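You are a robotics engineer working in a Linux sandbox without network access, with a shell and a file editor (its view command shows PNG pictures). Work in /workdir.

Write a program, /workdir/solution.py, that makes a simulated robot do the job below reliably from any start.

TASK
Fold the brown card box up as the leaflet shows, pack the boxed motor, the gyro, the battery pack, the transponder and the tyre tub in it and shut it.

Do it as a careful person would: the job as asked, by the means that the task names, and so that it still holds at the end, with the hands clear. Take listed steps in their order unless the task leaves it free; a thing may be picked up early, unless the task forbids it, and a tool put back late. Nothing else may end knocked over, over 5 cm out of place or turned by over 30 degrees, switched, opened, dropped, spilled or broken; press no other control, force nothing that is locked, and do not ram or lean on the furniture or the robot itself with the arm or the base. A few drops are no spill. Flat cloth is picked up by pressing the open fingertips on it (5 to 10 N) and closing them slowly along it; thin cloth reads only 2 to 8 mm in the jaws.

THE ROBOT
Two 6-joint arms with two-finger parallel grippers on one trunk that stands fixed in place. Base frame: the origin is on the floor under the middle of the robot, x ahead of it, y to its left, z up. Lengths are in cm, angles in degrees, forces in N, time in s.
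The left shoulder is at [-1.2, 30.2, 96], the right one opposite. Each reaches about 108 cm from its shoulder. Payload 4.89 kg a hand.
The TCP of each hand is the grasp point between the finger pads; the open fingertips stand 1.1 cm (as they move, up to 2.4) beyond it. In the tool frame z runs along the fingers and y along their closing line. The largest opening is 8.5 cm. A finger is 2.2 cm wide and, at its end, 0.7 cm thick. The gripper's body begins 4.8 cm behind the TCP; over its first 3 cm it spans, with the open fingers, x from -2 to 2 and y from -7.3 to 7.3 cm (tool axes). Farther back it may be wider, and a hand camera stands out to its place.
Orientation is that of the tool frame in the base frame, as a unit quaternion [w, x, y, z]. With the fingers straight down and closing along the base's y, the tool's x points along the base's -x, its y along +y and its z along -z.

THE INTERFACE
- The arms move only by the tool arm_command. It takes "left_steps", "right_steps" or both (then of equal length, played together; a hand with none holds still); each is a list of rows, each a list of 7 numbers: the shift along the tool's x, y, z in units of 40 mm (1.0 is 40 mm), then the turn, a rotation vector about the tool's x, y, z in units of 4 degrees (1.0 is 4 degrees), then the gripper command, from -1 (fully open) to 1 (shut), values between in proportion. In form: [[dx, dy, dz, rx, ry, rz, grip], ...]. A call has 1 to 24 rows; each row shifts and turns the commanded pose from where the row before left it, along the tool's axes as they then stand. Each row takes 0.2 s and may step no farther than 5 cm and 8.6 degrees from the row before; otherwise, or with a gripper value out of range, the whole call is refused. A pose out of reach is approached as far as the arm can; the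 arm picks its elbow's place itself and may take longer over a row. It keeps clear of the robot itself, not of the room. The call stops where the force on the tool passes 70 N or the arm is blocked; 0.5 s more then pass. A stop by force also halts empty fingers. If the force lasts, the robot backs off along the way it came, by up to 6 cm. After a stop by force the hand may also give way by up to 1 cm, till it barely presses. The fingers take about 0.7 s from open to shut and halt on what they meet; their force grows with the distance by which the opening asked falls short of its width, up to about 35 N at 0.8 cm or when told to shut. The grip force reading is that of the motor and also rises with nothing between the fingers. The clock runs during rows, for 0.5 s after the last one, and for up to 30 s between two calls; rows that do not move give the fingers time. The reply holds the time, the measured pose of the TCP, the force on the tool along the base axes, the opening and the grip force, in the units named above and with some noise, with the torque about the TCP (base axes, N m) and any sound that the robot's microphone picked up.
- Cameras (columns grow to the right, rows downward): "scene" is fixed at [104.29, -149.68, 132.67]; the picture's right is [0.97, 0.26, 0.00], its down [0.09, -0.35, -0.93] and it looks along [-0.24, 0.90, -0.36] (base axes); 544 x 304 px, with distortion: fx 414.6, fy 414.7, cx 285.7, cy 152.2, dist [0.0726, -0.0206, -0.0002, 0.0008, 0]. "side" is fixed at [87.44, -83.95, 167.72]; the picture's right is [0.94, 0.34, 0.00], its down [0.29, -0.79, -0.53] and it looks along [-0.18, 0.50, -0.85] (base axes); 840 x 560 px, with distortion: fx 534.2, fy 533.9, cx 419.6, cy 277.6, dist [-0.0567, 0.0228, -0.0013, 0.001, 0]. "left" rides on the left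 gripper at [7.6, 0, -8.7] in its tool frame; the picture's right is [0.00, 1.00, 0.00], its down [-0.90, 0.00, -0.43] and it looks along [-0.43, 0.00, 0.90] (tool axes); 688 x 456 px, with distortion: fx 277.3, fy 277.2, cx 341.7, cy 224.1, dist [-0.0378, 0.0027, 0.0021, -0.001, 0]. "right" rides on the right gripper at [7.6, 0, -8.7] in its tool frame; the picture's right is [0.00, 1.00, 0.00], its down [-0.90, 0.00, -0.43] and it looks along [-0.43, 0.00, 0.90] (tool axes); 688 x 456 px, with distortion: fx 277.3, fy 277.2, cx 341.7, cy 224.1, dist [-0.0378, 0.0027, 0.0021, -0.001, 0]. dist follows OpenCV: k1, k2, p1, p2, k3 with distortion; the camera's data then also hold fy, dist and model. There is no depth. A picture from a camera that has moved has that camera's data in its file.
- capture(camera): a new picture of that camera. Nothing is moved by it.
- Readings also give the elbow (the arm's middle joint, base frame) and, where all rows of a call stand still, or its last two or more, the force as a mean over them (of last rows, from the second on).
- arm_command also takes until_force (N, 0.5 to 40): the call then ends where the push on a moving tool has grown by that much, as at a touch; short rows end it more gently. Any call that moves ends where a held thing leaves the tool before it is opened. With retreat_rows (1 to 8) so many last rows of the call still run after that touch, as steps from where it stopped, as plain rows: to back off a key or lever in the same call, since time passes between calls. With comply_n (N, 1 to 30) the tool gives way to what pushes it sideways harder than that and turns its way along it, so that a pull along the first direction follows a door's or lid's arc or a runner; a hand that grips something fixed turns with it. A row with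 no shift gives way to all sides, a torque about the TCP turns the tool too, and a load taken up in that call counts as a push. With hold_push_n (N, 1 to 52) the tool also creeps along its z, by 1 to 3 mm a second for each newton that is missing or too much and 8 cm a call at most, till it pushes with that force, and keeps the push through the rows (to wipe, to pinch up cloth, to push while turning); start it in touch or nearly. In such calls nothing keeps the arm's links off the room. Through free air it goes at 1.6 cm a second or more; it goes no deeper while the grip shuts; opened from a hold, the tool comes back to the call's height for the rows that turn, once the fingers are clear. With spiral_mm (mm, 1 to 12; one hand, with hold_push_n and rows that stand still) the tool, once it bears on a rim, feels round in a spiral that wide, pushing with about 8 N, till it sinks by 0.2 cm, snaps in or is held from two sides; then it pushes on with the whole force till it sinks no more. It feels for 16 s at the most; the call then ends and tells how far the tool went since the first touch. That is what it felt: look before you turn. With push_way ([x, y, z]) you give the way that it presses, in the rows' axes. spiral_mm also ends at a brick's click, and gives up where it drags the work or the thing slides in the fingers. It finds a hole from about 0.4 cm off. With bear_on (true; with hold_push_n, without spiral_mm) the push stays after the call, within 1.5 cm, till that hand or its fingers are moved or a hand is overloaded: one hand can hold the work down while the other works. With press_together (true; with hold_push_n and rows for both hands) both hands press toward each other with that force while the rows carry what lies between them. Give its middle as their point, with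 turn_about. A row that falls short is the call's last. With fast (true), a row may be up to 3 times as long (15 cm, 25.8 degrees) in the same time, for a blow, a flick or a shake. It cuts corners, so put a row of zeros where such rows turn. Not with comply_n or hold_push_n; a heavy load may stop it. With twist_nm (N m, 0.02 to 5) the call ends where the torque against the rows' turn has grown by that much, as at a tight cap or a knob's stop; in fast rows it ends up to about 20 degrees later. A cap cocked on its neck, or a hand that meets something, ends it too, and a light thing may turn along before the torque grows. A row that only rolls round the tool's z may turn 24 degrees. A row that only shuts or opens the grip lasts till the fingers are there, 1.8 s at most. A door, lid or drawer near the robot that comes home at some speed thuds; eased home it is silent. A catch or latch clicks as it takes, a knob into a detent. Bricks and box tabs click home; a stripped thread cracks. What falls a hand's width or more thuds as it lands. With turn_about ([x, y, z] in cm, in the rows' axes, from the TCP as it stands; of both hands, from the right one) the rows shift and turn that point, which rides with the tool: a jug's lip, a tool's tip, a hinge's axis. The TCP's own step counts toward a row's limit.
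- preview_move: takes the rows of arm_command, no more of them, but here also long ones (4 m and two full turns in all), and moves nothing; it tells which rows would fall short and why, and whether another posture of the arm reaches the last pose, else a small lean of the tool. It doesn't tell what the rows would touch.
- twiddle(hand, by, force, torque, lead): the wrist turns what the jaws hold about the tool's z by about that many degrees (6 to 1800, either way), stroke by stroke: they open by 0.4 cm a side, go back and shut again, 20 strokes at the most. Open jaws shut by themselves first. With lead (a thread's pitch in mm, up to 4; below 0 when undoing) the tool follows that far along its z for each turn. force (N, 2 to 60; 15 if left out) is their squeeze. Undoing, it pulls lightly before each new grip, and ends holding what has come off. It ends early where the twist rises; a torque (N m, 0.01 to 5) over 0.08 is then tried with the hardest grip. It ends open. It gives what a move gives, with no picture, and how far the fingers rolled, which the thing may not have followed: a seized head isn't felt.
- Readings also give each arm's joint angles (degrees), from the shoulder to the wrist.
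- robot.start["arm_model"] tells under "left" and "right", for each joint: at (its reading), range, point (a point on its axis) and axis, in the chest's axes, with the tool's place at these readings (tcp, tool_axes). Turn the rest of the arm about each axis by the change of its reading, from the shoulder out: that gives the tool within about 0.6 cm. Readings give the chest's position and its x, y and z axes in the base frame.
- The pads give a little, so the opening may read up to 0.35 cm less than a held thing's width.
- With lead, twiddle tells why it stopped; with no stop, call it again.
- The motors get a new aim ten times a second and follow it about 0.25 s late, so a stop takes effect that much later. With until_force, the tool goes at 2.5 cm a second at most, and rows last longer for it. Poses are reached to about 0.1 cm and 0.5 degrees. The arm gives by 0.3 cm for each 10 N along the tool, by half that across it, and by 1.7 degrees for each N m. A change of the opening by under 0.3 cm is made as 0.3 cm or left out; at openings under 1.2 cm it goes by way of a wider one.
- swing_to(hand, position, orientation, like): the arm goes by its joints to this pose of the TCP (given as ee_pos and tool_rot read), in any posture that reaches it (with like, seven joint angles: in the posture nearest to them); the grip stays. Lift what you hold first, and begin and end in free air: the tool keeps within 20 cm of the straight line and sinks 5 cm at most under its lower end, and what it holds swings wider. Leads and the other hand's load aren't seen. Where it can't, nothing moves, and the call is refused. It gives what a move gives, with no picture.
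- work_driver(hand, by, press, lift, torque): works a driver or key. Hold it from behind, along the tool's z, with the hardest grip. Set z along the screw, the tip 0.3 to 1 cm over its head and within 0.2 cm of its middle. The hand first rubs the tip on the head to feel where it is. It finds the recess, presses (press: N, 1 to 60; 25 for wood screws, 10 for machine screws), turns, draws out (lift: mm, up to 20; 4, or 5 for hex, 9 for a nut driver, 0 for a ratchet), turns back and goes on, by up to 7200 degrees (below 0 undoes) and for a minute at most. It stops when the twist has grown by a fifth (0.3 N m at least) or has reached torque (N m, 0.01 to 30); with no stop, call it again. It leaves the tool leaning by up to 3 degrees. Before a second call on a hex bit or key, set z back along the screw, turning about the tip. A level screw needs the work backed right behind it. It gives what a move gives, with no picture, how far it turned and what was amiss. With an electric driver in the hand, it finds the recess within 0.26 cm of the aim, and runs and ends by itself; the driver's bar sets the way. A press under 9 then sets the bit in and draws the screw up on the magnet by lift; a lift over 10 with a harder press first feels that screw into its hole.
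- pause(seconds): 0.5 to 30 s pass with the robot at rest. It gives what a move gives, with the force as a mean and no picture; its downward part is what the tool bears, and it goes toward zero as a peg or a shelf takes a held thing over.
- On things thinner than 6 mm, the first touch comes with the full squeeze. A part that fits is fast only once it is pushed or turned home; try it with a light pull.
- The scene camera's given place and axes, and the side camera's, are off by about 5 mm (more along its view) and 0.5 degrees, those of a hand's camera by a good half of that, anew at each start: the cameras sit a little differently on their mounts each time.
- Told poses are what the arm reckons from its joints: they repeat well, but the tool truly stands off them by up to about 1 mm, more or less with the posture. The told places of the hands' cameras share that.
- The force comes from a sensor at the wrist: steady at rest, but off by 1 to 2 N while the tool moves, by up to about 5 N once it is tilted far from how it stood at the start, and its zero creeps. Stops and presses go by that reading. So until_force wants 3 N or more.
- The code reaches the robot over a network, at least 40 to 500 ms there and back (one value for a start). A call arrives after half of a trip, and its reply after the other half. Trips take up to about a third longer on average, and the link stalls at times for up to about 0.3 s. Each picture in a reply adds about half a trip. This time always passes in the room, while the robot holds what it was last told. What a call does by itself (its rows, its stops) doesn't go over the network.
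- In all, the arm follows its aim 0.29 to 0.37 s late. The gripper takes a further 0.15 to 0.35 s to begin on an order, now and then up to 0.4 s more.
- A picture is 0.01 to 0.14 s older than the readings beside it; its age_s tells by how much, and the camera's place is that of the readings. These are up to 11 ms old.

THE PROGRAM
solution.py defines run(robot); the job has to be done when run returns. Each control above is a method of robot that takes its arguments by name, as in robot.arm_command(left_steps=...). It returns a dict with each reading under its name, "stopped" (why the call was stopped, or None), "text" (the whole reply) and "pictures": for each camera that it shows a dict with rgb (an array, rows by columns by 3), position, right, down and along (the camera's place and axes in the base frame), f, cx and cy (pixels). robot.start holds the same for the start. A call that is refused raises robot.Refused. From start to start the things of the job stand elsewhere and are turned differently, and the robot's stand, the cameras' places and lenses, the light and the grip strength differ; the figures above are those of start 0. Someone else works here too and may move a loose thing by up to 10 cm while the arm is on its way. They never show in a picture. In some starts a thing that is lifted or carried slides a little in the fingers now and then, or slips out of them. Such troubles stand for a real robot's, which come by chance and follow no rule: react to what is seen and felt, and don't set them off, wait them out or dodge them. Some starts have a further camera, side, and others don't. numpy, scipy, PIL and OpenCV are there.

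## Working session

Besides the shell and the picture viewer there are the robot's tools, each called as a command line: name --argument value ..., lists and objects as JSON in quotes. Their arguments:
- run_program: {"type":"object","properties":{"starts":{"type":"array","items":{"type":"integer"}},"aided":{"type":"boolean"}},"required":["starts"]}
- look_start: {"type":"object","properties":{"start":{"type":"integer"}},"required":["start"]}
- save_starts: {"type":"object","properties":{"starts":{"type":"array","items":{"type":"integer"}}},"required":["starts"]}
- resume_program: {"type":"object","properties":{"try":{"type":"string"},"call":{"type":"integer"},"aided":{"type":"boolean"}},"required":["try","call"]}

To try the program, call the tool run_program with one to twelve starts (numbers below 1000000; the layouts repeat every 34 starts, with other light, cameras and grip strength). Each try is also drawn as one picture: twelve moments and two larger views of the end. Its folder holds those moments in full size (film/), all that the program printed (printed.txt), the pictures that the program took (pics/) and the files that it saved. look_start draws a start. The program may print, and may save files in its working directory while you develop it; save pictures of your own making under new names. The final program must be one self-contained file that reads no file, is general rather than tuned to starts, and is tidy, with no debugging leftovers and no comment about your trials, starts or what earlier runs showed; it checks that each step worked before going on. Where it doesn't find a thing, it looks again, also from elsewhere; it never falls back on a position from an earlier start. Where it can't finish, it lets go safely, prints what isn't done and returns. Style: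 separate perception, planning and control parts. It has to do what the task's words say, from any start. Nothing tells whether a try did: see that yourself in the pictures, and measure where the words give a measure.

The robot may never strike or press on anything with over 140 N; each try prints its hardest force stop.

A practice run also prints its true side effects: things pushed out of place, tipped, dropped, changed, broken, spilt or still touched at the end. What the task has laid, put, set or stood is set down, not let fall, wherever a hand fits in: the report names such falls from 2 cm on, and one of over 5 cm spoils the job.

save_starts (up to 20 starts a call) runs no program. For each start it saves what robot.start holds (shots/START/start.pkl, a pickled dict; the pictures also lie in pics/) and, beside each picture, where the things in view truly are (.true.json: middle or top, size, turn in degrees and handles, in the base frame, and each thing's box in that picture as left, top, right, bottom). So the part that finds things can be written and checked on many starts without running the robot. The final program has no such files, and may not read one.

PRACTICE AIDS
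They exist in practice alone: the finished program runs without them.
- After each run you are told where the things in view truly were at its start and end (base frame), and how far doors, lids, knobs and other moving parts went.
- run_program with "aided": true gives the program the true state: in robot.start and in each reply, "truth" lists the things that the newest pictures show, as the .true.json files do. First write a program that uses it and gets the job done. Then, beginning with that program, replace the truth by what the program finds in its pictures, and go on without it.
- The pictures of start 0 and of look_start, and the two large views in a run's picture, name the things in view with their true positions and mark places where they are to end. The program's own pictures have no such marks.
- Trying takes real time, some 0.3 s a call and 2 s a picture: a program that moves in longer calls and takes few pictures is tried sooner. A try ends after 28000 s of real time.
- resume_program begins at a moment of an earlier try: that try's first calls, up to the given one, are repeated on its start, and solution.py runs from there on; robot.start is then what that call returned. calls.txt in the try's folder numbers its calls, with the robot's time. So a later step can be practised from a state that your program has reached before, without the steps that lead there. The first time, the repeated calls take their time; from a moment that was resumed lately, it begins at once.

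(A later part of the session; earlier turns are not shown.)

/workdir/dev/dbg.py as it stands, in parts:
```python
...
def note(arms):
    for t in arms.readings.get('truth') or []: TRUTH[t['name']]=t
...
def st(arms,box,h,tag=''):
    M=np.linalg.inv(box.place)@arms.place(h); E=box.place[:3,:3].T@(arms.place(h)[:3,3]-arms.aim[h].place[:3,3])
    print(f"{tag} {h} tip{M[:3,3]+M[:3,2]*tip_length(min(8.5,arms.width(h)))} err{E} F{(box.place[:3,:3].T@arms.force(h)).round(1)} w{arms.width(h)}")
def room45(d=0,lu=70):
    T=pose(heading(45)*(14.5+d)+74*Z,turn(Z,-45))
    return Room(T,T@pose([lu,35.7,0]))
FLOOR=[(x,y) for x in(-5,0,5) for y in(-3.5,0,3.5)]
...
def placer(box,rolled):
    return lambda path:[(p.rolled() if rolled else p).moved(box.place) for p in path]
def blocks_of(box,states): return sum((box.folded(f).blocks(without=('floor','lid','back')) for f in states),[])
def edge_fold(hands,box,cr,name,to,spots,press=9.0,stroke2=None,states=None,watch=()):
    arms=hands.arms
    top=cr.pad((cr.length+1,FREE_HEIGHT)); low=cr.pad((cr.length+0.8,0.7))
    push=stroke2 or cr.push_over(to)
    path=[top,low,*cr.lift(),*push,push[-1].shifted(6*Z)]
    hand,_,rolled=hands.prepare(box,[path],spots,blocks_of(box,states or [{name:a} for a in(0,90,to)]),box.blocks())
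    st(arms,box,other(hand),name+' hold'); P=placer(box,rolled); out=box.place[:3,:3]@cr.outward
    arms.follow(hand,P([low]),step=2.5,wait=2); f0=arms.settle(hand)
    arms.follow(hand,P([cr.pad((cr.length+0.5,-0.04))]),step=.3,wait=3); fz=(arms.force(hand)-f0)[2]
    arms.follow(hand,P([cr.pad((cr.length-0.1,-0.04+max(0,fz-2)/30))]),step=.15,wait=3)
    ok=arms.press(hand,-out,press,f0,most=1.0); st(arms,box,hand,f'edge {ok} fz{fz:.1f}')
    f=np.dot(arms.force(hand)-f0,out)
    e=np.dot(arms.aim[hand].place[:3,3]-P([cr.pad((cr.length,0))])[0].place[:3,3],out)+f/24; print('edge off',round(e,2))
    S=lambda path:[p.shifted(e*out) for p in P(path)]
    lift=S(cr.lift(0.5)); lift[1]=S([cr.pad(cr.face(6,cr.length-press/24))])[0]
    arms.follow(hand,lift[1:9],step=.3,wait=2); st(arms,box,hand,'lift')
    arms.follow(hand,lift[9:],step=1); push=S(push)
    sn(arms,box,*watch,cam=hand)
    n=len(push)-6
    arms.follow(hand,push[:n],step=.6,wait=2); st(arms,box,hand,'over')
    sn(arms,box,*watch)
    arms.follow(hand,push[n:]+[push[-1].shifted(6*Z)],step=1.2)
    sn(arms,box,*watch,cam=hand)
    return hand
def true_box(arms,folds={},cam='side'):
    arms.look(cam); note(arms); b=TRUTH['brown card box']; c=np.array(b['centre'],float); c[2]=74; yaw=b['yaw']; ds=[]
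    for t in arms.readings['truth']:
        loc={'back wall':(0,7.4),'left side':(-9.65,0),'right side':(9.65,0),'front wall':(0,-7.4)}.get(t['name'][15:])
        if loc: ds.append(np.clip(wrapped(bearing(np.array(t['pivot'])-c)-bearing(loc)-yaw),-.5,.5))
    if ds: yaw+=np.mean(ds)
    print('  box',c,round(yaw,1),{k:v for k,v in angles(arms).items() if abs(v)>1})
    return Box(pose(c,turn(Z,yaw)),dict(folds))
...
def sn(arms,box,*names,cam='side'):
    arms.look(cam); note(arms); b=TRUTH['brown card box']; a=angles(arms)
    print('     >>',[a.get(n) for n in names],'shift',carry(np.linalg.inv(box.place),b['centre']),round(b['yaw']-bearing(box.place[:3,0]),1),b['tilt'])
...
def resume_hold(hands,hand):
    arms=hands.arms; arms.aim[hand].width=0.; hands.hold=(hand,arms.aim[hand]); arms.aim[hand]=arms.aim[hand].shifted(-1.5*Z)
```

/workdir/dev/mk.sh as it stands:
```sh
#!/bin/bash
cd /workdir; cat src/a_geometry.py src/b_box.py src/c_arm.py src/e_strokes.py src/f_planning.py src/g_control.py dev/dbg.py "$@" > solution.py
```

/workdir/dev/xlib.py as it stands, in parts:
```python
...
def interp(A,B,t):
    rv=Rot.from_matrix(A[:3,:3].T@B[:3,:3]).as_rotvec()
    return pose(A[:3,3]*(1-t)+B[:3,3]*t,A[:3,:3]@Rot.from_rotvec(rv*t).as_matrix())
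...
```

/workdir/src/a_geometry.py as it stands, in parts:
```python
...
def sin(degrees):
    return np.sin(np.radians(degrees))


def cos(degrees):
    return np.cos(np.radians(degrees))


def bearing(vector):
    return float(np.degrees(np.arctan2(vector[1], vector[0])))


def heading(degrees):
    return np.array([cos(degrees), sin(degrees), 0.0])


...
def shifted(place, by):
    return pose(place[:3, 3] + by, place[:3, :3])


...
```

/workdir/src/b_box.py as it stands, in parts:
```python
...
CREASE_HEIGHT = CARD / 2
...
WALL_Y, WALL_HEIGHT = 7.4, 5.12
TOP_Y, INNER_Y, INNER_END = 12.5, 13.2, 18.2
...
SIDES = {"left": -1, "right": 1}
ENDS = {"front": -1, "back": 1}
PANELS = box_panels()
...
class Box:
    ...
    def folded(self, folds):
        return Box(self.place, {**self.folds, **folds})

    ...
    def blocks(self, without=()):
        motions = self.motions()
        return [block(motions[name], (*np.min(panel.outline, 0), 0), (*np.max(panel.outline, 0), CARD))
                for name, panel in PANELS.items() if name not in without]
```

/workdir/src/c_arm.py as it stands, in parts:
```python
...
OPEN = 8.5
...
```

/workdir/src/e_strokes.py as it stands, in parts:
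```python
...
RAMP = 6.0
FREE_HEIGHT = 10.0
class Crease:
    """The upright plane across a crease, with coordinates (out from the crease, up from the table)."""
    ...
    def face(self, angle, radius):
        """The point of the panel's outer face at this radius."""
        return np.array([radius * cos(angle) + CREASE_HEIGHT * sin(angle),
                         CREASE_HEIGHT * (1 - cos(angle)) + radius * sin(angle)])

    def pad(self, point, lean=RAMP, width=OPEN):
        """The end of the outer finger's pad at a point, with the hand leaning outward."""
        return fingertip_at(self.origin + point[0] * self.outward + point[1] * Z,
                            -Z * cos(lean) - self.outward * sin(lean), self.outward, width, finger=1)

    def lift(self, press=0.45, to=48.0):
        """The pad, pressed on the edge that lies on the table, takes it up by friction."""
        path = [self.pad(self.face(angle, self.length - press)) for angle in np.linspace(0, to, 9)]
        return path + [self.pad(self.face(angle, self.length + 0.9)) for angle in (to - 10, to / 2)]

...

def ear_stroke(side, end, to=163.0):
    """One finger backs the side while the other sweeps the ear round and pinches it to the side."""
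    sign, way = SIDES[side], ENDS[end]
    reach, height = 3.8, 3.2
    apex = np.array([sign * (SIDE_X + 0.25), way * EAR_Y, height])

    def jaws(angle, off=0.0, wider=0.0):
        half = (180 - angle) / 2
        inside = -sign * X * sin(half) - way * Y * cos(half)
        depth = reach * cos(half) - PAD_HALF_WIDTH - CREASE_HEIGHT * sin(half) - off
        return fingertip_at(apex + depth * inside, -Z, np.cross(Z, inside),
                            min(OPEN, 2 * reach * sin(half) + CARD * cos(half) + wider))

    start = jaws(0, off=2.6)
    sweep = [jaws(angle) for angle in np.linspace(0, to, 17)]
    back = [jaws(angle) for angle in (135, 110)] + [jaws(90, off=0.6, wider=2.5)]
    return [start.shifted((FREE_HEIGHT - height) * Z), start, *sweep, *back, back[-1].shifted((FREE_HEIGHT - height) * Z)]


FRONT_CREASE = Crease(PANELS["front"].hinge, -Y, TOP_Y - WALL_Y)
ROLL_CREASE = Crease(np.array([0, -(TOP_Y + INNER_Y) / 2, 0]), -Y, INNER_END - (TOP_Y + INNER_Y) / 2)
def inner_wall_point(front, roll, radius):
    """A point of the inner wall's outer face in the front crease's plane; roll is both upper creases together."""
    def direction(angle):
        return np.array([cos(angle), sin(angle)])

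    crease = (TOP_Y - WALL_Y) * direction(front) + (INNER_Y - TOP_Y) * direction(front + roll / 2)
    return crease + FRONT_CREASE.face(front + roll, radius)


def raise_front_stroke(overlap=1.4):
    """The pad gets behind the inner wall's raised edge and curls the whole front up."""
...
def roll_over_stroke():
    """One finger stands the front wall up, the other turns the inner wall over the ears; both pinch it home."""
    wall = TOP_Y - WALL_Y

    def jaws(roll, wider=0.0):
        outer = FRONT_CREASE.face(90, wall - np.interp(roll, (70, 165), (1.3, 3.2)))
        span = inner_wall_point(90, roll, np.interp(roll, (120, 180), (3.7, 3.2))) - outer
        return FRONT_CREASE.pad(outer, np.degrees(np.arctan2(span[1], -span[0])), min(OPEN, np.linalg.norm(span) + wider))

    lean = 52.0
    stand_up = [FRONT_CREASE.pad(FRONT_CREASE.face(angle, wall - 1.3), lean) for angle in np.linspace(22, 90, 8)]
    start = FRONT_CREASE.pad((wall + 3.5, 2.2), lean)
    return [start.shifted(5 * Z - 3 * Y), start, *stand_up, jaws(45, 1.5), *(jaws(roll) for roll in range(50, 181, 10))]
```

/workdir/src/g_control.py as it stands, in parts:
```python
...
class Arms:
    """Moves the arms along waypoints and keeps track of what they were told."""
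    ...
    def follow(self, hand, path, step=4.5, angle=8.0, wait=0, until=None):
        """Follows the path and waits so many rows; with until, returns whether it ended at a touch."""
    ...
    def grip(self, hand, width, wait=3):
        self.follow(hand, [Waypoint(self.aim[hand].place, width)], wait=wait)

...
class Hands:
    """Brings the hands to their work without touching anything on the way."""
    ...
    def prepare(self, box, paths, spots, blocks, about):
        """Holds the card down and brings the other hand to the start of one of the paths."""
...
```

resume_program --try "024_start0" --call 85 --aided true

```text
start 0: the program ran to its end; ended at 318 s after 54 calls; force stops 0; side effects: parcel is still touched; parcel good tag was dropped, not set down; picture: runs/025_start0/film.png
truly, at the start (base frame, cm): brown card box middle [80.3, -33.7, 74.1], turned 41.0 degrees; boxed motor middle [106.7, -54.8, 75.2], turned 19.0 degrees; brown card box inside top [80.2, -33.6, 74.3], turned 41.0 degrees; gyro middle [102.7, -35.6, 75.0], turned 107.0 degrees; battery pack middle [97.3, -52.7, 75.2], turned 117.0 degrees; transponder middle [43.2, 2.0, 75.0], turned 131.0 degrees; tyre tub middle [45.0, -9.5, 75.1], turned 168.0 degrees; brown card box lid flap middle [61.7, -12.1, 74.1], turned to 0.0 degrees (shut 90.0, open 0.0); brown card box lid middle [67.6, -19.0, 74.1], turned to 0.0 degrees (shut 90.0, open 0.0); brown card box right lid wing middle [75.9, -11.5, 74.1], turned to 0.0 degrees (shut 90.0, open 0.0); brown card box left lid wing middle [59.0, -26.0, 74.1], turned to 0.0 degrees (shut 90.0, open 0.0); card box leaflet middle [89.8, -9.1, 88.5], turned -45.0 degrees; brown card box back wall middle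 [73.8, -26.1, 74.1], turned to -0.0 degrees (shut 90.0, open 0.0); brown card box left back ear middle [64.6, -34.1, 74.1], turned to 0.0 degrees (shut 90.0, open 0.0); brown card box right back ear middle [83.1, -18.2, 74.1], turned to 0.0 degrees (shut 90.0, open 0.0); brown card box left side middle [71.0, -41.7, 74.1], turned to 0.0 degrees (shut 90.0, open 0.0)
truly, at the end (base frame, cm): brown card box middle [63.1, -23.8, 74.1], turned 42.0 degrees; boxed motor middle [106.7, -54.8, 75.2], turned 19.0 degrees; brown card box inside top [63.0, -23.7, 74.3], turned 42.0 degrees; gyro middle [102.7, -35.6, 75.0], turned 107.0 degrees; battery pack middle [97.3, -52.7, 75.2], turned 117.0 degrees; transponder middle [56.2, 20.2, 75.0], turned 134.0 degrees; tyre tub middle [61.4, 10.1, 75.1], turned 166.0 degrees; brown card box left side middle [55.3, -30.8, 76.6], turned to 70.9 degrees (shut 90.0, open 0.0); brown card box left front ear middle [62.1, -34.3, 77.5], turned to 88.5 degrees (shut 90.0, open 0.0); brown card box left back ear middle [52.5, -23.7, 77.5], turned to 88.9 degrees (shut 90.0, open 0.0); brown card box right back ear middle [64.2, -13.4, 77.5], turned to 90.9 degrees (shut 90.0, open 0.0); brown card box right side middle [70.9, -16.8, 76.6], turned to 70.8 degrees (shut 90.0, open 0.0); brown card box front wall middle [69.7, -31.3, 74.2], turned to 0.0 degrees (shut 90.0, open 0.0); brown card box back wall middle [56.4, -16.4, 74.1], turned to 0.1 degrees (shut 90.0, open 0.0); brown card box wall top middle [71.7, -33.4, 74.2], turned to -0.0 degrees (shut 90.0, open 0.0); brown card box right front ear middle [73.6, -24.0, 77.5], turned to 87.6 degrees (shut 90.0, open 0.0)
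truly, parts that move: brown card box lid flap turns from 90 (shut) to 0 (open) degrees: 0 at the start, 0 to 0 on the way, 0 at the end; brown card box lid turns from 90 (shut) to 0 (open) degrees: 0 at the start, -0.1 to 0 on the way, -0 at the end; brown card box right lid wing turns from 90 (shut) to 0 (open) degrees: 0 at the start, 0 to 0.3 on the way, 0.3 at the end; brown card box left lid wing turns from 90 (shut) to 0 (open) degrees: 0 at the start, 0 to 0.6 on the way, 0.5 at the end; brown card box back wall turns from 90 (shut) to 0 (open) degrees: -0 at the start, -0 to 0.2 on the way, 0.1 at the end; brown card box left back ear turns from 90 (shut) to 0 (open) degrees: 0 at the start, -2.3 to 165.4 on the way, 88.9 at the end; brown card box right back ear turns from 90 (shut) to 0 (open) degrees: 0 at the start, -1.7 to 163.4 on the way, 90.9 at the end; brown card box left side turns from 90 (shut) to 0 (open) degrees: 0 at the start, 0 to 135.7 on the way, 70.9 at the end
  box [ 62.9 -23.8  74. ] 41.8 {'right side': 70, 'left side': 70}
left front ear 7 right tip[-9.86 -7.06  3.23] err[-0.04 -0.01  0.03] F[-1.4 -0.9 -0.6] w7.23
     >> [89, 38] shift [-0.  -0.   0.1] 0.2 0
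left front ear 11 right tip[-8.99 -6.31  3.25] err[-0.06 -0.07  0.03] F[-0.5 -0.9  0. ] w6.02
     >> [86, 80] shift [-0.  -0.   0.1] 0.2 0
left front ear 15 right tip[-8.81 -5.29  3.31] err[ 0.05 -0.09  0.12] F[-1.2 -0.8 -1.6] w3.9
     >> [87, 121] shift [-0.  -0.   0.1] 0.2 0
left front ear 19 right tip[-9.5  -4.58  3.36] err[ 0.01 -0.1   0.16] F[-0.2 -1.1  0.7] w1.34
     >> [87, 165] shift [ 0.07 -0.07  0.1 ] 0.2 0
     >> [71, 89] shift [ 0.07 -0.07  0.1 ] 0.2 0
right front ear 19 right tip[ 9.56 -4.57  3.31] err[ 0.06 -0.1   0.11] F[-0.2 -1.  -0.3] w1.44
     >> [86, 164] shift [ 0.07 -0.07  0.1 ] 0.2 0
     >> [71, 88] shift [ 0.07 -0.07  0.1 ] 0.2 0
left back ear 19 right tip[-9.53  4.41  3.26] err[-0.02 -0.04  0.06] F[-0.   0.6  0.8] w1.34
     >> [86, 165] shift [ 0.07 -0.07  0.1 ] 0.2 0
     >> [71, 89] shift [ 0.07 -0.07  0.1 ] 0.2 0
right back ear 19 left tip[9.56 4.52 3.2 ] err[ 0.04  0.05 -0.  ] F[0.7 0.9 0.8] w1.41
     >> [88, 163] shift [ 0.15 -0.13  0.1 ] 0.2 0
     >> [71, 91] shift [ 0.15 -0.13  0.1 ] 0.2 0
  box [ 63.1 -23.8  74. ] 41.7 {'left side': 71, 'left front ear': 88, 'left back ear': 89, 'right back ear': 91, 'right side': 71, 'right front ear': 88}
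```

```bash
cd /workdir; tail -3 runs/025_start0/calls.txt; cat >> dev/dbg.py <<'E'
FW=['front wall','wall top','inner wall','left side','right side','left front ear','right front ear']
def staged(arms,box,hand,path,marks,watch,cam='side',**kw):
    i=0
    for j in marks:
        arms.follow(hand,path[i:j],wait=3,**kw); i=j; st(arms,box,hand,j); sn(arms,box,*watch,cam=cam)
        for l in arms.readings['text'].split('\n'):
            if 'sound' in l or 'click' in l: print(l)
E
python3 - <<'E'
s=open('dev/dbg.py').read()
s=s.replace('''    arms.follow(hand,push[:n],step=.6,wait=2); st(arms,box,hand,'over')
    sn(arms,box,*watch)
''','''    staged(arms,box,hand,push,(*marks,n),watch,step=.6)
''').replace("states=None,watch=()):","states=None,watch=(),marks=()):")
s=s.replace("i=j; st(arms,box,hand,j); sn(arms,box,*watch,cam=cam)\n        for l in arms.readings['text'].split('\\n'):\n            if 'sound' in l or 'click' in l: print(l)","i=j; st(arms,box,hand,j)\n        for l in arms.readings['text'].split('\\n'):\n            if not l.startswith(('left_','right_','chest','clock')) and len(l)>8: print('TXT',l[:150])\n        sn(arms,box,*watch,cam=cam)")
open('dev/dbg.py','w').write(s)
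E
cat > dev/e5.py <<'E'
def run(robot):
    arms=Arms(robot); room=room45(); hands=Hands(arms,room); note(arms); resume_hold(hands,'right')
    box=true_box(arms,{'left':71,'right':71,**{f'{s} {e} ear':88 for s in SIDES for e in ENDS}})
    edge_fold(hands,box,ROLL_CREASE,'front',0,FLOOR,press=6,stroke2=raise_front_stroke(),states=[{'front':88,'top':53,'inner':53}],watch=FW,marks=(6,11,14))
E
dev/mk.sh dev/e5.py
```

```text
137 317.8 s arm_command
138 317.8 s capture
139 318.1 s capture
```

resume_program --try "025_start0" --call 137 --aided true

```text
start 0: the program ran to its end; ended at 380 s after 29 calls; force stops 0; side effects: parcel is still touched; parcel good tag was dropped, not set down; picture: runs/026_start0/film.png
truly, at the start (base frame, cm): brown card box middle [80.3, -33.7, 74.1], turned 41.0 degrees; boxed motor middle [106.7, -54.8, 75.2], turned 19.0 degrees; brown card box inside top [80.2, -33.6, 74.3], turned 41.0 degrees; gyro middle [102.7, -35.6, 75.0], turned 107.0 degrees; battery pack middle [97.3, -52.7, 75.2], turned 117.0 degrees; transponder middle [43.2, 2.0, 75.0], turned 131.0 degrees; tyre tub middle [45.0, -9.5, 75.1], turned 168.0 degrees; brown card box lid flap middle [61.7, -12.1, 74.1], turned to 0.0 degrees (shut 90.0, open 0.0); brown card box lid middle [67.6, -19.0, 74.1], turned to 0.0 degrees (shut 90.0, open 0.0); brown card box right lid wing middle [75.9, -11.5, 74.1], turned to 0.0 degrees (shut 90.0, open 0.0); brown card box left lid wing middle [59.0, -26.0, 74.1], turned to 0.0 degrees (shut 90.0, open 0.0); card box leaflet middle [89.8, -9.1, 88.5], turned -45.0 degrees; brown card box back wall middle [73.8, -26.1, 74.1], turned to -0.0 degrees (shut 90.0, open 0.0); brown card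 box left back ear middle [64.6, -34.1, 74.1], turned to 0.0 degrees (shut 90.0, open 0.0); brown card box right back ear middle [83.1, -18.2, 74.1], turned to 0.0 degrees (shut 90.0, open 0.0); brown card box left side middle [71.0, -41.7, 74.1], turned to 0.0 degrees (shut 90.0, open 0.0)
truly, at the end (base frame, cm): brown card box middle [63.2, -23.8, 74.1], turned 42.0 degrees; boxed motor middle [106.7, -54.8, 75.2], turned 19.0 degrees; brown card box inside top [63.1, -23.7, 74.3], turned 42.0 degrees; gyro middle [102.7, -35.6, 75.0], turned 107.0 degrees; battery pack middle [97.3, -52.7, 75.2], turned 117.0 degrees; tyre tub middle [61.4, 10.1, 75.1], turned 166.0 degrees; brown card box right side middle [71.0, -16.9, 76.6], turned to 70.8 degrees (shut 90.0, open 0.0); brown card box right back ear middle [64.3, -13.4, 77.5], turned to 90.9 degrees (shut 90.0, open 0.0); brown card box inner wall middle [70.5, -32.1, 81.1], turned to 4.0 degrees (shut 90.0, open 0.0); brown card box right front ear middle [73.7, -24.1, 77.5], turned to 87.7 degrees (shut 90.0, open 0.0); brown card box wall top middle [70.4, -32.0, 78.3], turned to 35.7 degrees (shut 90.0, open 0.0); brown card box back wall middle [56.6, -16.4, 74.1], turned to 0.1 degrees (shut 90.0, open 0.0); brown card box front wall middle [69.2, -30.7, 76.0], turned to 47.4 degrees (shut 90.0, open 0.0); brown card box left front ear middle [62.1, -34.3, 77.5], turned to 88.6 degrees (shut 90.0, open 0.0); brown card box left back ear middle [52.6, -23.7, 77.5], turned to 88.8 degrees (shut 90.0, open 0.0); brown card box left side middle [55.3, -30.8, 76.6], turned to 70.9 degrees (shut 90.0, open 0.0)
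truly, parts that move: brown card box lid flap turns from 90 (shut) to 0 (open) degrees: 0 at the start, 0 to 0 on the way, 0 at the end; brown card box lid turns from 90 (shut) to 0 (open) degrees: 0 at the start, -0.1 to 0 on the way, -0.1 at the end; brown card box right lid wing turns from 90 (shut) to 0 (open) degrees: 0 at the start, 0 to 0.3 on the way, 0.3 at the end; brown card box left lid wing turns from 90 (shut) to 0 (open) degrees: 0 at the start, 0 to 0.5 on the way, 0.5 at the end; brown card box back wall turns from 90 (shut) to 0 (open) degrees: -0 at the start, -0 to 0.2 on the way, 0.1 at the end; brown card box left back ear turns from 90 (shut) to 0 (open) degrees: 0 at the start, -1.1 to 165.4 on the way, 88.8 at the end; brown card box right back ear turns from 90 (shut) to 0 (open) degrees: 0 at the start, -1.3 to 163.4 on the way, 90.9 at the end; brown card box left side turns from 90 (shut) to 0 (open) degrees: 0 at the start, 0 to 88.6 on the way, 70.9 at the end
  box [ 63.1 -23.8  74. ] 41.7 {'left side': 71, 'left front ear': 88, 'left back ear': 89, 'right back ear': 91, 'right side': 71, 'right front ear': 88}
front hold left tip[ 5.03 -0.03  0.76] err[0.04 0.01 1.65] F[-1.9  8.7 29.6] w0.0
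edge True fz3.3 right tip[  0.02 -13.88   0.53] err[ 0.01 -0.21  0.08] F[ 0.9 -6.4  1.7] w8.58
edge off -0.03
lift right tip[  0.01 -12.32   4.35] err[ 0.02 -0.36  0.25] F[-1.5 -8.9  3.4] w8.58
     >> [0, 9, 1, 71, 71, 88, 88] shift [ 0.07 -0.07  0.1 ] 0.3 0
6 right tip[  0.05 -11.65   4.9 ] err[ 0.05 -0.17  0.05] F[-1.  -5.4  2. ] w8.58
TXT right joints allow a turn about the tool's z of: [40.0, -300.0]
TXT hardest press of base, trunk or arm so far: 51 N
TXT stops so far: 4
     >> [8, 31, 15, 71, 71, 88, 88] shift [ 0.07 -0.07  0.1 ] 0.3 0
11 right tip[ 0.03 -5.94  8.59] err[ 0.02 -0.03 -0.01] F[ 0.7 -2.2  0.9] w7.68
TXT right joints allow a turn about the tool's z of: [30.0, -310.0]
TXT hardest press of base, trunk or arm so far: 51 N
TXT stops so far: 4
     >> [43, 54, 14, 71, 71, 88, 88] shift [ 0.07 -0.07  0.1 ] 0.3 0
14 right tip[ 0.04 -2.91  7.74] err[ 0.03 -0.01  0.16] F[-0.1 -0.4  5.2] w4.06
TXT right joints allow a turn about the tool's z of: [30.0, -310.0]
TXT hardest press of base, trunk or arm so far: 51 N
TXT stops so far: 4
     >> [71, 67, 14, 71, 71, 92, 92] shift [ 0.07 -0.07  0.1 ] 0.3 0
17 right tip[ 0.04 -1.62  5.51] err[ 0.03 -0.13  0.29] F[-0.2 -3.1  6.9] w4.35
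TXT right joints allow a turn about the tool's z of: [30.0, -310.0]
TXT hardest press of base, trunk or arm so far: 51 N
TXT stops so far: 4
     >> [94, 66, 13, 80, 80, 130, 130] shift [ 0.07 -0.07  0.1 ] 0.3 0
     >> [47, 36, 4, 71, 71, 89, 88] shift [ 0.07 -0.07  0.1 ] 0.3 0
```

```bash
cd /workdir
python3 - <<'E'
s=open('src/e_strokes.py').read()
s=s.replace("direction(front + roll / 2)","direction(front + min(0.85 * roll, 90))")
s=s.replace("lean = 52.0","lean = 56.0").replace("jaws(45, 1.5), *(jaws(roll) for roll in range(50, 181, 10))","jaws(38, 1.5), *(jaws(roll) for roll in range(40, 181, 10))")
open('src/e_strokes.py','w').write(s)
s=open('dev/dbg.py').read()
s=s.replace("if not l.startswith(('left_','right_','chest','clock')) and len(l)>8","if not l.startswith(('left','right','chest','clock','hardest','stops so')) and len(l)>8")
open('dev/dbg.py','w').write(s)
E
cat > dev/e5.py <<'E'
def run(robot):
    arms=Arms(robot); room=room45(); hands=Hands(arms,room); note(arms); resume_hold(hands,'left')
    box=true_box(arms,{'left':71,'right':71,**{f'{s} {e} ear':88 for s in SIDES for e in ENDS},'front':47,'top':36,'inner':4})
    path=roll_over_stroke()
    hand,_,rolled=hands.prepare(box,[path],FLOOR,blocks_of(box,[{'front':90,'top':a,'inner':b} for a,b in((36,4),(90,10),(90,50))]),box.blocks())
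    path=placer(box,rolled)(path); print(len(path))
    staged(arms,box,hand,path,(10,13,16,18,20,22,24,26),FW,step=.6,angle=3)
    arms.grip(hand,4); arms.follow(hand,[arms.aim[hand].shifted(8*Z)],step=2); sn(arms,box,*FW,cam=hand)
E
dev/mk.sh dev/e5.py; tail -3 runs/026_start0/calls.txt
```

```text
164 375.7 s capture
165 379.9 s arm_command
166 380.0 s capture
```

resume_program --try "026_start0" --call 165 --aided true

```text
start 0: the program crashed; ended at 421 s after 24 calls; force stops 1, the hardest at 76 N; side effects: parcel is still touched; parcel front is still touched; parcel roll is still touched; parcel inner is still touched; parcel good tag was dropped, not set down; picture: runs/027_start0/film.png
truly, at the start (base frame, cm): brown card box middle [80.3, -33.7, 74.1], turned 41.0 degrees; boxed motor middle [106.7, -54.8, 75.2], turned 19.0 degrees; brown card box inside top [80.2, -33.6, 74.3], turned 41.0 degrees; gyro middle [102.7, -35.6, 75.0], turned 107.0 degrees; battery pack middle [97.3, -52.7, 75.2], turned 117.0 degrees; transponder middle [43.2, 2.0, 75.0], turned 131.0 degrees; tyre tub middle [45.0, -9.5, 75.1], turned 168.0 degrees; brown card box lid flap middle [61.7, -12.1, 74.1], turned to 0.0 degrees (shut 90.0, open 0.0); brown card box lid middle [67.6, -19.0, 74.1], turned to 0.0 degrees (shut 90.0, open 0.0); brown card box right lid wing middle [75.9, -11.5, 74.1], turned to 0.0 degrees (shut 90.0, open 0.0); brown card box left lid wing middle [59.0, -26.0, 74.1], turned to 0.0 degrees (shut 90.0, open 0.0); card box leaflet middle [89.8, -9.1, 88.5], turned -45.0 degrees; brown card box back wall middle [73.8, -26.1, 74.1], turned to -0.0 degrees (shut 90.0, open 0.0); brown card box left back ear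 middle [64.6, -34.1, 74.1], turned to 0.0 degrees (shut 90.0, open 0.0); brown card box right back ear middle [83.1, -18.2, 74.1], turned to 0.0 degrees (shut 90.0, open 0.0); brown card box left side middle [71.0, -41.7, 74.1], turned to 0.0 degrees (shut 90.0, open 0.0)
truly, at the end (base frame, cm): brown card box middle [63.4, -23.9, 74.1], turned 42.0 degrees; boxed motor middle [106.7, -54.8, 75.2], turned 19.0 degrees; brown card box inside top [63.3, -23.8, 74.3], turned 42.0 degrees; gyro middle [102.7, -35.6, 75.0], turned 107.0 degrees; battery pack middle [97.3, -52.7, 75.2], turned 117.0 degrees; tyre tub middle [61.4, 10.1, 75.1], turned 166.0 degrees; brown card box wall top middle [68.0, -29.1, 79.5], turned to 37.8 degrees (shut 90.0, open 0.0); brown card box inner wall middle [66.2, -27.1, 79.4], turned to 59.1 degrees (shut 90.0, open 0.0); brown card box front wall middle [68.2, -29.4, 76.7], turned to 92.1 degrees (shut 90.0, open 0.0); brown card box right back ear middle [63.9, -14.0, 76.9], turned to 90.8 degrees (shut 90.0, open 0.0); brown card box back wall middle [56.7, -16.5, 74.1], turned to 0.2 degrees (shut 90.0, open 0.0); brown card box right front ear middle [72.5, -23.1, 76.9], turned to 122.4 degrees (shut 90.0, open 0.0); brown card box left back ear middle [53.4, -23.3, 76.9], turned to 88.8 degrees (shut 90.0, open 0.0); brown card box right side middle [70.7, -17.3, 76.7], turned to 85.1 degrees (shut 90.0, open 0.0); brown card box left side middle [56.0, -30.5, 76.7], turned to 85.1 degrees (shut 90.0, open 0.0); brown card box lid middle [50.4, -9.4, 74.2], turned to -0.2 degrees (shut 90.0, open 0.0)
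truly, parts that move: brown card box lid flap turns from 90 (shut) to 0 (open) degrees: 0 at the start, 0 to 0 on the way, 0 at the end; brown card box lid turns from 90 (shut) to 0 (open) degrees: 0 at the start, -0.2 to 0 on the way, -0.2 at the end; brown card box right lid wing turns from 90 (shut) to 0 (open) degrees: 0 at the start, 0 to 0.3 on the way, 0.3 at the end; brown card box left lid wing turns from 90 (shut) to 0 (open) degrees: 0 at the start, 0 to 0 on the way, 0 at the end; brown card box back wall turns from 90 (shut) to 0 (open) degrees: -0 at the start, -0 to 0.2 on the way, 0.2 at the end; brown card box left back ear turns from 90 (shut) to 0 (open) degrees: 0 at the start, 0 to 88.9 on the way, 88.8 at the end; brown card box right back ear turns from 90 (shut) to 0 (open) degrees: 0 at the start, 0 to 90.9 on the way, 90.8 at the end; brown card box left side turns from 90 (shut) to 0 (open) degrees: 0 at the start, 0 to 85.1 on the way, 85.1 at the end
  box [ 63.2 -23.8  74. ] 41.6 {'right side': 71, 'right back ear': 91, 'inner wall': 4, 'right front ear': 88, 'wall top': 36, 'front wall': 47, 'left front ear': 89, 'left back ear': 89, 'left side': 71}
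26
10 right tip[ 0.03 -5.37  7.46] err[ 0.03 -0.19 -0.01] F[-0.7 -4.3 -1.3] w8.51
     >> [86, 34, 4, 71, 71, 92, 92] shift [-0.   0.   0.1] 0.4 0
13 right tip[ 0.01 -6.01  6.14] err[ 0.01 -0.12  0.02] F[ 0.2 -1.5  1. ] w5.57
     >> [89, 45, 6, 71, 71, 102, 102] shift [-0.   0.   0.1] 0.4 0
16 right tip[ 0.01 -5.39  5.28] err[-0.   -0.05  0.25] F[-0.5  2.1  7.5] w5.12
     >> [92, 62, 13, 77, 77, 118, 118] shift [-0.   0.   0.1] 0.4 0
18 right tip[ 0.02 -5.31  4.99] err[ 0.01 -0.04  0.84] F[-5.4  4.9 21.8] w5.09
     >> [94, 61, 22, 82, 82, 125, 125] shift [-0.   0.   0.1] 0.4 0
20 right tip[ 0.   -5.3   5.12] err[-0.01  0.11  1.8 ] F[-6.2 11.  42.5] w4.61
     >> [93, 47, 44, 83, 83, 124, 124] shift [-0.07 -0.07  0.1 ] 0.4 0
22 right tip[ 0.02 -5.31  5.2 ] err[0.01 0.51 2.5 ] F[-11.4  21.8  57.4] w4.06
     >> [93, 34, 61, 84, 84, 122, 122] shift [-0.07 -0.07  0.1 ] 0.4 0
Traceback (most recent call last):
  File "solution.py", line 894, in run
    staged(arms,box,hand,path,(10,13,16,18,20,22,24,26),FW,step=.6,angle=3)
    ~~~~~~^^^^^^^^^^^^^^^^^^^^^^^^^^^^^^^^^^^^^^^^^^^^^^^^^^^^^^^^^^^^^^^^^
  File "solution.py", line 884, in staged
    arms.follow(hand,path[i:j],wait=3,**kw); i=j; st(arms,box,hand,j)
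    ~~~~~~~~~~~^^^^^^^^^^^^^^^^^^^^^^^^^^^^
  File "solution.py", line 708, in follow
    raise Trouble(f"the {hand} arm was stopped: {stopped}")
<run_path>.Trouble: the right arm was stopped: stopped in row 3 (right hand): the force on the tool passed its limit at 76 N (the readings are from after the stop); the commanded pose is now the measured one
```

```bash
cd /workdir; python3 - <<'E'
s=open('src/e_strokes.py').read()
a=s.index("    def lift(self"); b=s.index("def ear_stroke")
s=s[:a]+'''    def lift(self, press=0.45, to=52.0):
        """The pad, pressed on the edge that lies on the table, takes it up by friction."""
        path = [self.pad(self.face(angle, self.length - press)) for angle in np.linspace(0, to, 9)]
        return path + [self.pad(self.face(angle, self.length + 0.9)) for angle in (to - 10, to / 2)]

    def behind(self, angle, lean=RAMP, width=OPEN, ahead=0.2, overlap=1.4):
        """The pad lies behind the raised panel: at first on its edge, then with its end on the face."""
        if angle >= 90 - lean:
            return self.pad(self.face(angle, self.length - overlap), lean, width)
        point = self.face(angle, self.length) - overlap * np.array([sin(lean), cos(lean)]) - (ahead, 0)
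        return self.pad((point[0], max(point[1], 0.25 + 0.8 * sin(lean))), lean, width)

    def push_over(self, to):
        """The pad pushes the raised panel over and lets it spring back."""
        def behind(angle):
            return self.behind(angle, width=np.interp(angle, (90, 120), (OPEN, 4.0)))

        over = [behind(angle) for angle in np.linspace(10, to, int(to / 8))]
        back = [behind(angle) for angle in np.linspace(to, 60, 6)[1:]]
        return [self.behind(10, ahead=-0.8), *over, *back, self.pad(self.face(55, self.length + 1.0))]


'''+s[b:]
a=s.index("FRONT_CREASE = ")
s=s[:a]+'''FRONT_CREASE = Crease(PANELS["front"].hinge, -Y, TOP_Y - WALL_Y + CREASE_HEIGHT)
ROLL_CREASE = Crease(PANELS["top"].hinge, -Y, INNER_END - TOP_Y)


def roll_over_stroke():
    """One finger stands the front wall up, the other turns the inner wall down over the ears; both pinch it home."""
    wall, lean = TOP_Y - WALL_Y, 30.0

    def jaws(roll, wider=0.0):
        upright = np.interp(roll, (80, 130), (88, 90))
        outer = FRONT_CREASE.face(upright, wall - np.interp(roll, (70, 165), (1.3, 3.2)))
        crease = wall * heading(upright)[:2] + (INNER_Y - TOP_Y) * heading(upright + min(roll, 90))[:2]
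        span = crease + FRONT_CREASE.face(upright + roll, np.interp(roll, (120, 180), (3.7, 3.2))) - outer
        return FRONT_CREASE.pad(outer, bearing((-span[0], span[1])), min(OPEN, np.linalg.norm(span) + wider))

    start = FRONT_CREASE.behind(10, lean, ahead=-2.0)
    stand_up = [FRONT_CREASE.behind(angle, lean) for angle in np.linspace(10, 88, 10)]
    return [start.shifted(7 * Z - 2 * Y), start, *stand_up, jaws(75, 1.5), *(jaws(roll) for roll in range(80, 181, 10))]


'''
open('src/e_strokes.py','w').write(s)
s=open('dev/dbg.py').read()
s=s.replace("    n=len(push)-6\n","    if not to: arms.follow(hand,[lift[-1].shifted(2*out),lift[-1].shifted(3*out+8*Z)],step=2); return\n    n=len(push)-6\n").replace("push=stroke2 or cr.push_over(to)","push=stroke2 or cr.push_over(to or 50)").replace("top=cr.pad((cr.length+1,FREE_HEIGHT)); low=cr.pad((cr.length+0.8,0.7))","top=cr.pad((cr.length+wide,FREE_HEIGHT)); low=cr.pad((cr.length+wide,0.7))").replace("marks=()):\n    arms=hands.arms\n    top","marks=(),wide=.8):\n    arms=hands.arms\n    top")
open('dev/dbg.py','w').write(s)
E
cat > dev/e5.py <<'E'
def run(robot):
    arms=Arms(robot); room=room45(); hands=Hands(arms,room); note(arms); resume_hold(hands,'right')
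    box=true_box(arms,{'left':71,'right':71,**{f'{s} {e} ear':88 for s in SIDES for e in ENDS}})
    edge_fold(hands,box,ROLL_CREASE,'top',152,FLOOR,press=6,states=[{'top':a} for a in(0,90,150)],watch=FW,marks=(9,))
    box=box.folded({'top':80})
    edge_fold(hands,box,FRONT_CREASE,'front',0,FLOOR,press=10,states=[{'front':50}],watch=FW,wide=3)
    box=box.folded({'front':24})
    path=roll_over_stroke()
    hand,_,rolled=hands.prepare(box,[path],FLOOR,blocks_of(box,[{'front':90,'top':a,'inner':b} for a,b in((80,4),(90,50))]),box.blocks())
    path=placer(box,rolled)(path); print(len(path))
    staged(arms,box,hand,path,(10,12,15,17,19,21,23,24),FW,step=.6,angle=3)
    arms.grip(hand,4); arms.follow(hand,[arms.aim[hand].shifted(8*Z)],step=2); sn(arms,box,*FW,cam=hand)
E
dev/mk.sh dev/e5.py
```

```text
(no output)
```

resume_program --try "025_start0" --call 137 --aided true

```text
start 0: the program ran to its end; ended at 444 s after 65 calls; force stops 0; side effects: parcel is still touched; parcel front is still touched; parcel inner is still touched; parcel good tag was dropped, not set down; picture: runs/028_start0/film.png
truly, at the start (base frame, cm): brown card box middle [80.3, -33.7, 74.1], turned 41.0 degrees; boxed motor middle [106.7, -54.8, 75.2], turned 19.0 degrees; brown card box inside top [80.2, -33.6, 74.3], turned 41.0 degrees; gyro middle [102.7, -35.6, 75.0], turned 107.0 degrees; battery pack middle [97.3, -52.7, 75.2], turned 117.0 degrees; transponder middle [43.2, 2.0, 75.0], turned 131.0 degrees; tyre tub middle [45.0, -9.5, 75.1], turned 168.0 degrees; brown card box lid flap middle [61.7, -12.1, 74.1], turned to 0.0 degrees (shut 90.0, open 0.0); brown card box lid middle [67.6, -19.0, 74.1], turned to 0.0 degrees (shut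 90.0, open 0.0); brown card box right lid wing middle [75.9, -11.5, 74.1], turned to 0.0 degrees (shut 90.0, open 0.0); brown card box left lid wing middle [59.0, -26.0, 74.1], turned to 0.0 degrees (shut 90.0, open 0.0); card box leaflet middle [89.8, -9.1, 88.5], turned -45.0 degrees; brown card box back wall middle [73.8, -26.1, 74.1], turned to -0.0 degrees (shut 90.0, open 0.0); brown card box left back ear middle [64.6, -34.1, 74.1], turned to 0.0 degrees (shut 90.0, open 0.0); brown card box right back ear middle [83.1, -18.2, 74.1], turned to 0.0 degrees (shut 90.0, open 0.0); brown card box left side middle [71.0, -41.7, 74.1], turned to 0.0 degrees (shut 90.0, open 0.0)
truly, at the end (base frame, cm): brown card box middle [63.1, -24.0, 76.7], turned 42.0 degrees; boxed motor middle [106.7, -54.8, 75.2], turned 19.0 degrees; brown card box inside top [63.0, -23.8, 76.8], turned 42.0 degrees; gyro middle [102.7, -35.6, 75.0], turned 107.0 degrees; battery pack middle [97.3, -52.7, 75.2], turned 117.0 degrees; transponder middle [56.2, 20.2, 75.0], turned 134.0 degrees; tyre tub middle [61.4, 10.1, 75.1], turned 166.0 degrees; brown card box inner wall middle [67.3, -28.6, 84.7], turned to 35.0 degrees (shut 90.0, open 0.0); brown card box wall top middle [69.1, -30.6, 84.0], turned to 71.4 degrees (shut 90.0, open 0.0); brown card box front wall middle [68.5, -30.0, 81.5], turned to 44.1 degrees (shut 90.0, open 0.0); brown card box back wall middle [56.8, -16.9, 74.1], turned to 20.2 degrees (shut 90.0, open 0.0); brown card box right back ear middle [63.6, -13.2, 77.2], turned to 90.5 degrees (shut 90.0, open 0.0); brown card box left back ear middle [52.4, -23.1, 77.2], turned to 88.4 degrees (shut 90.0, open 0.0); brown card box left front ear middle [61.5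, -33.4, 82.2], turned to 82.1 degrees (shut 90.0, open 0.0); brown card box right front ear middle [72.6, -23.5, 82.2], turned to 82.0 degrees (shut 90.0, open 0.0); brown card box right side middle [70.2, -16.5, 79.0], turned to 76.2 degrees (shut 90.0, open 0.0)
truly, parts that move: brown card box lid flap turns from 90 (shut) to 0 (open) degrees: 0 at the start, 0 to 0 on the way, 0 at the end; brown card box lid turns from 90 (shut) to 0 (open) degrees: 0 at the start, 0 to 0 on the way, -0 at the end; brown card box right lid wing turns from 90 (shut) to 0 (open) degrees: 0 at the start, 0 to 0.3 on the way, 0.3 at the end; brown card box left lid wing turns from 90 (shut) to 0 (open) degrees: 0 at the start, 0 to 0.5 on the way, 0.5 at the end; brown card box back wall turns from 90 (shut) to 0 (open) degrees: -0 at the start, -0 to 20.2 on the way, 20.2 at the end; brown card box left back ear turns from 90 (shut) to 0 (open) degrees: 0 at the start, 0 to 88.9 on the way, 88.4 at the end; brown card box right back ear turns from 90 (shut) to 0 (open) degrees: 0 at the start, 0 to 90.9 on the way, 90.5 at the end; brown card box left side turns from 90 (shut) to 0 (open) degrees: 0 at the start, 0 to 70.9 on the way, 70.8 at the end
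  box [ 63.1 -23.8  74. ] 41.7 {'left side': 71, 'left front ear': 88, 'left back ear': 89, 'right back ear': 91, 'right side': 71, 'right front ear': 88}
top hold left tip[-4.97 -0.02  0.8 ] err[ 0.   -0.03  1.48] F[ 2.6  9.6 29.1] w0.0
edge True fz3.7 right tip[  0.07 -13.91   0.52] err[ 0.06 -0.31  0.06] F[ 1.1 -6.3  2.2] w8.58
edge off -0.12
lift right tip[  0.04 -11.84   4.82] err[ 0.03 -0.35  0.22] F[ 1.2 -7.4  3.3] w8.58
     >> [0, 13, 1, 71, 71, 88, 88] shift [-0.07 -0.07  0.1 ] 0.3 0
9 right tip[  0.04 -10.6    4.49] err[ 0.04 -0.26  0.17] F[-0.3 -3.9  2. ] w8.58
     >> [3, 50, 14, 71, 71, 88, 88] shift [-0.07 -0.07  0.1 ] 0.3 0
20 right tip[-0.02 -6.82  2.6 ] err[-0.03 -0.15  0.09] F[ 0.4 -2.7  2.1] w4.06
     >> [4, 141, 11, 71, 71, 91, 91] shift [-0.07 -0.07  0.1 ] 0.3 0
     >> [1, 74, 3, 71, None, 89, 88] shift [-0.07 -0.07  0.1 ] 0.3 0
front hold left tip[-0.05  3.56  0.58] err[-0.05  0.09  1.61] F[-0.7  7.5 30.3] w0.0
edge True fz3.1 right tip[-0.01 -8.46  0.53] err[-0.01 -0.39  0.09] F[  1.3 -10.1   1.4] w8.58
edge off 0.08
lift right tip[-0.02 -6.57  4.37] err[-0.01 -0.27  0.12] F[-0.9 -7.   2.9] w8.58
     >> [22, 75, 3, None, 71, 88, 88] shift [-0.07 -0.07  0.1 ] 0.3 0
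24
10 right tip[-0.05 -5.23  5.66] err[-0.05 -0.09 -0.2 ] F[-1.  -3.1 -4.2] w8.51
     >> [69, 73, 3, None, 71, 89, 89] shift [ 0.01 -0.14  0.1 ] 0.3 0
12 right tip[-0.07 -4.22  5.99] err[-0.07 -0.22 -0.13] F[-0.9 -4.4 -3.1] w8.51
     >> [85, 63, 2, None, 71, 106, 106] shift [ 0.01 -0.14  0.1 ] 0.3 0
15 right tip[-0.05 -5.79  4.89] err[-0.05 -0.29  0.17] F[-2.1 -5.8  3.6] w5.92
     >> [77, 80, 7, None, 76, 110, 110] shift [ 0.01 -0.14  0.1 ] 0.3 0
17 right tip[-0.05 -5.78  4.35] err[-0.05 -0.31  0.47] F[-4.7 -4.  10.8] w5.7
     >> [77, 89, 9, None, 84, 119, 118] shift [ 0.01 -0.14  0.1 ] 0.3 0
19 right tip[-0.04 -5.75  3.96] err[-0.04 -0.06  0.73] F[-7.8  1.8 18.9] w5.7
     >> [78, 94, 11, None, 92, 123, 123] shift [ 0.01 -0.14  0.1 ] 0.3 0
21 right tip[-0.04 -5.92  3.71] err[-0.04  0.23  0.94] F[-5.6  9.8 23.6] w5.7
     >> [78, 92, 13, None, 92, 122, 122] shift [ 0.01 -0.14  0.1 ] 0.3 0
23 right tip[-0.01 -6.22  3.62] err[-0.02  0.51  1.1 ] F[-8.9 17.2 28.9] w5.63
     >> [74, 88, 21, None, 92, 119, 118] shift [-0.06 -0.22  0.1 ] 0.3 0
24 right tip[-0.01 -6.57  3.53] err[-0.02  0.44  1.02] F[-6.5 17.5 26.7] w5.6
     >> [71, 79, 34, None, 92, 114, 113] shift [-0.06 -0.22  0.1 ] 0.3 0
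     >> [44, 71, 35, None, 76, 82, 82] shift [-0.13 -0.15  2.7 ] 0.3 20
```

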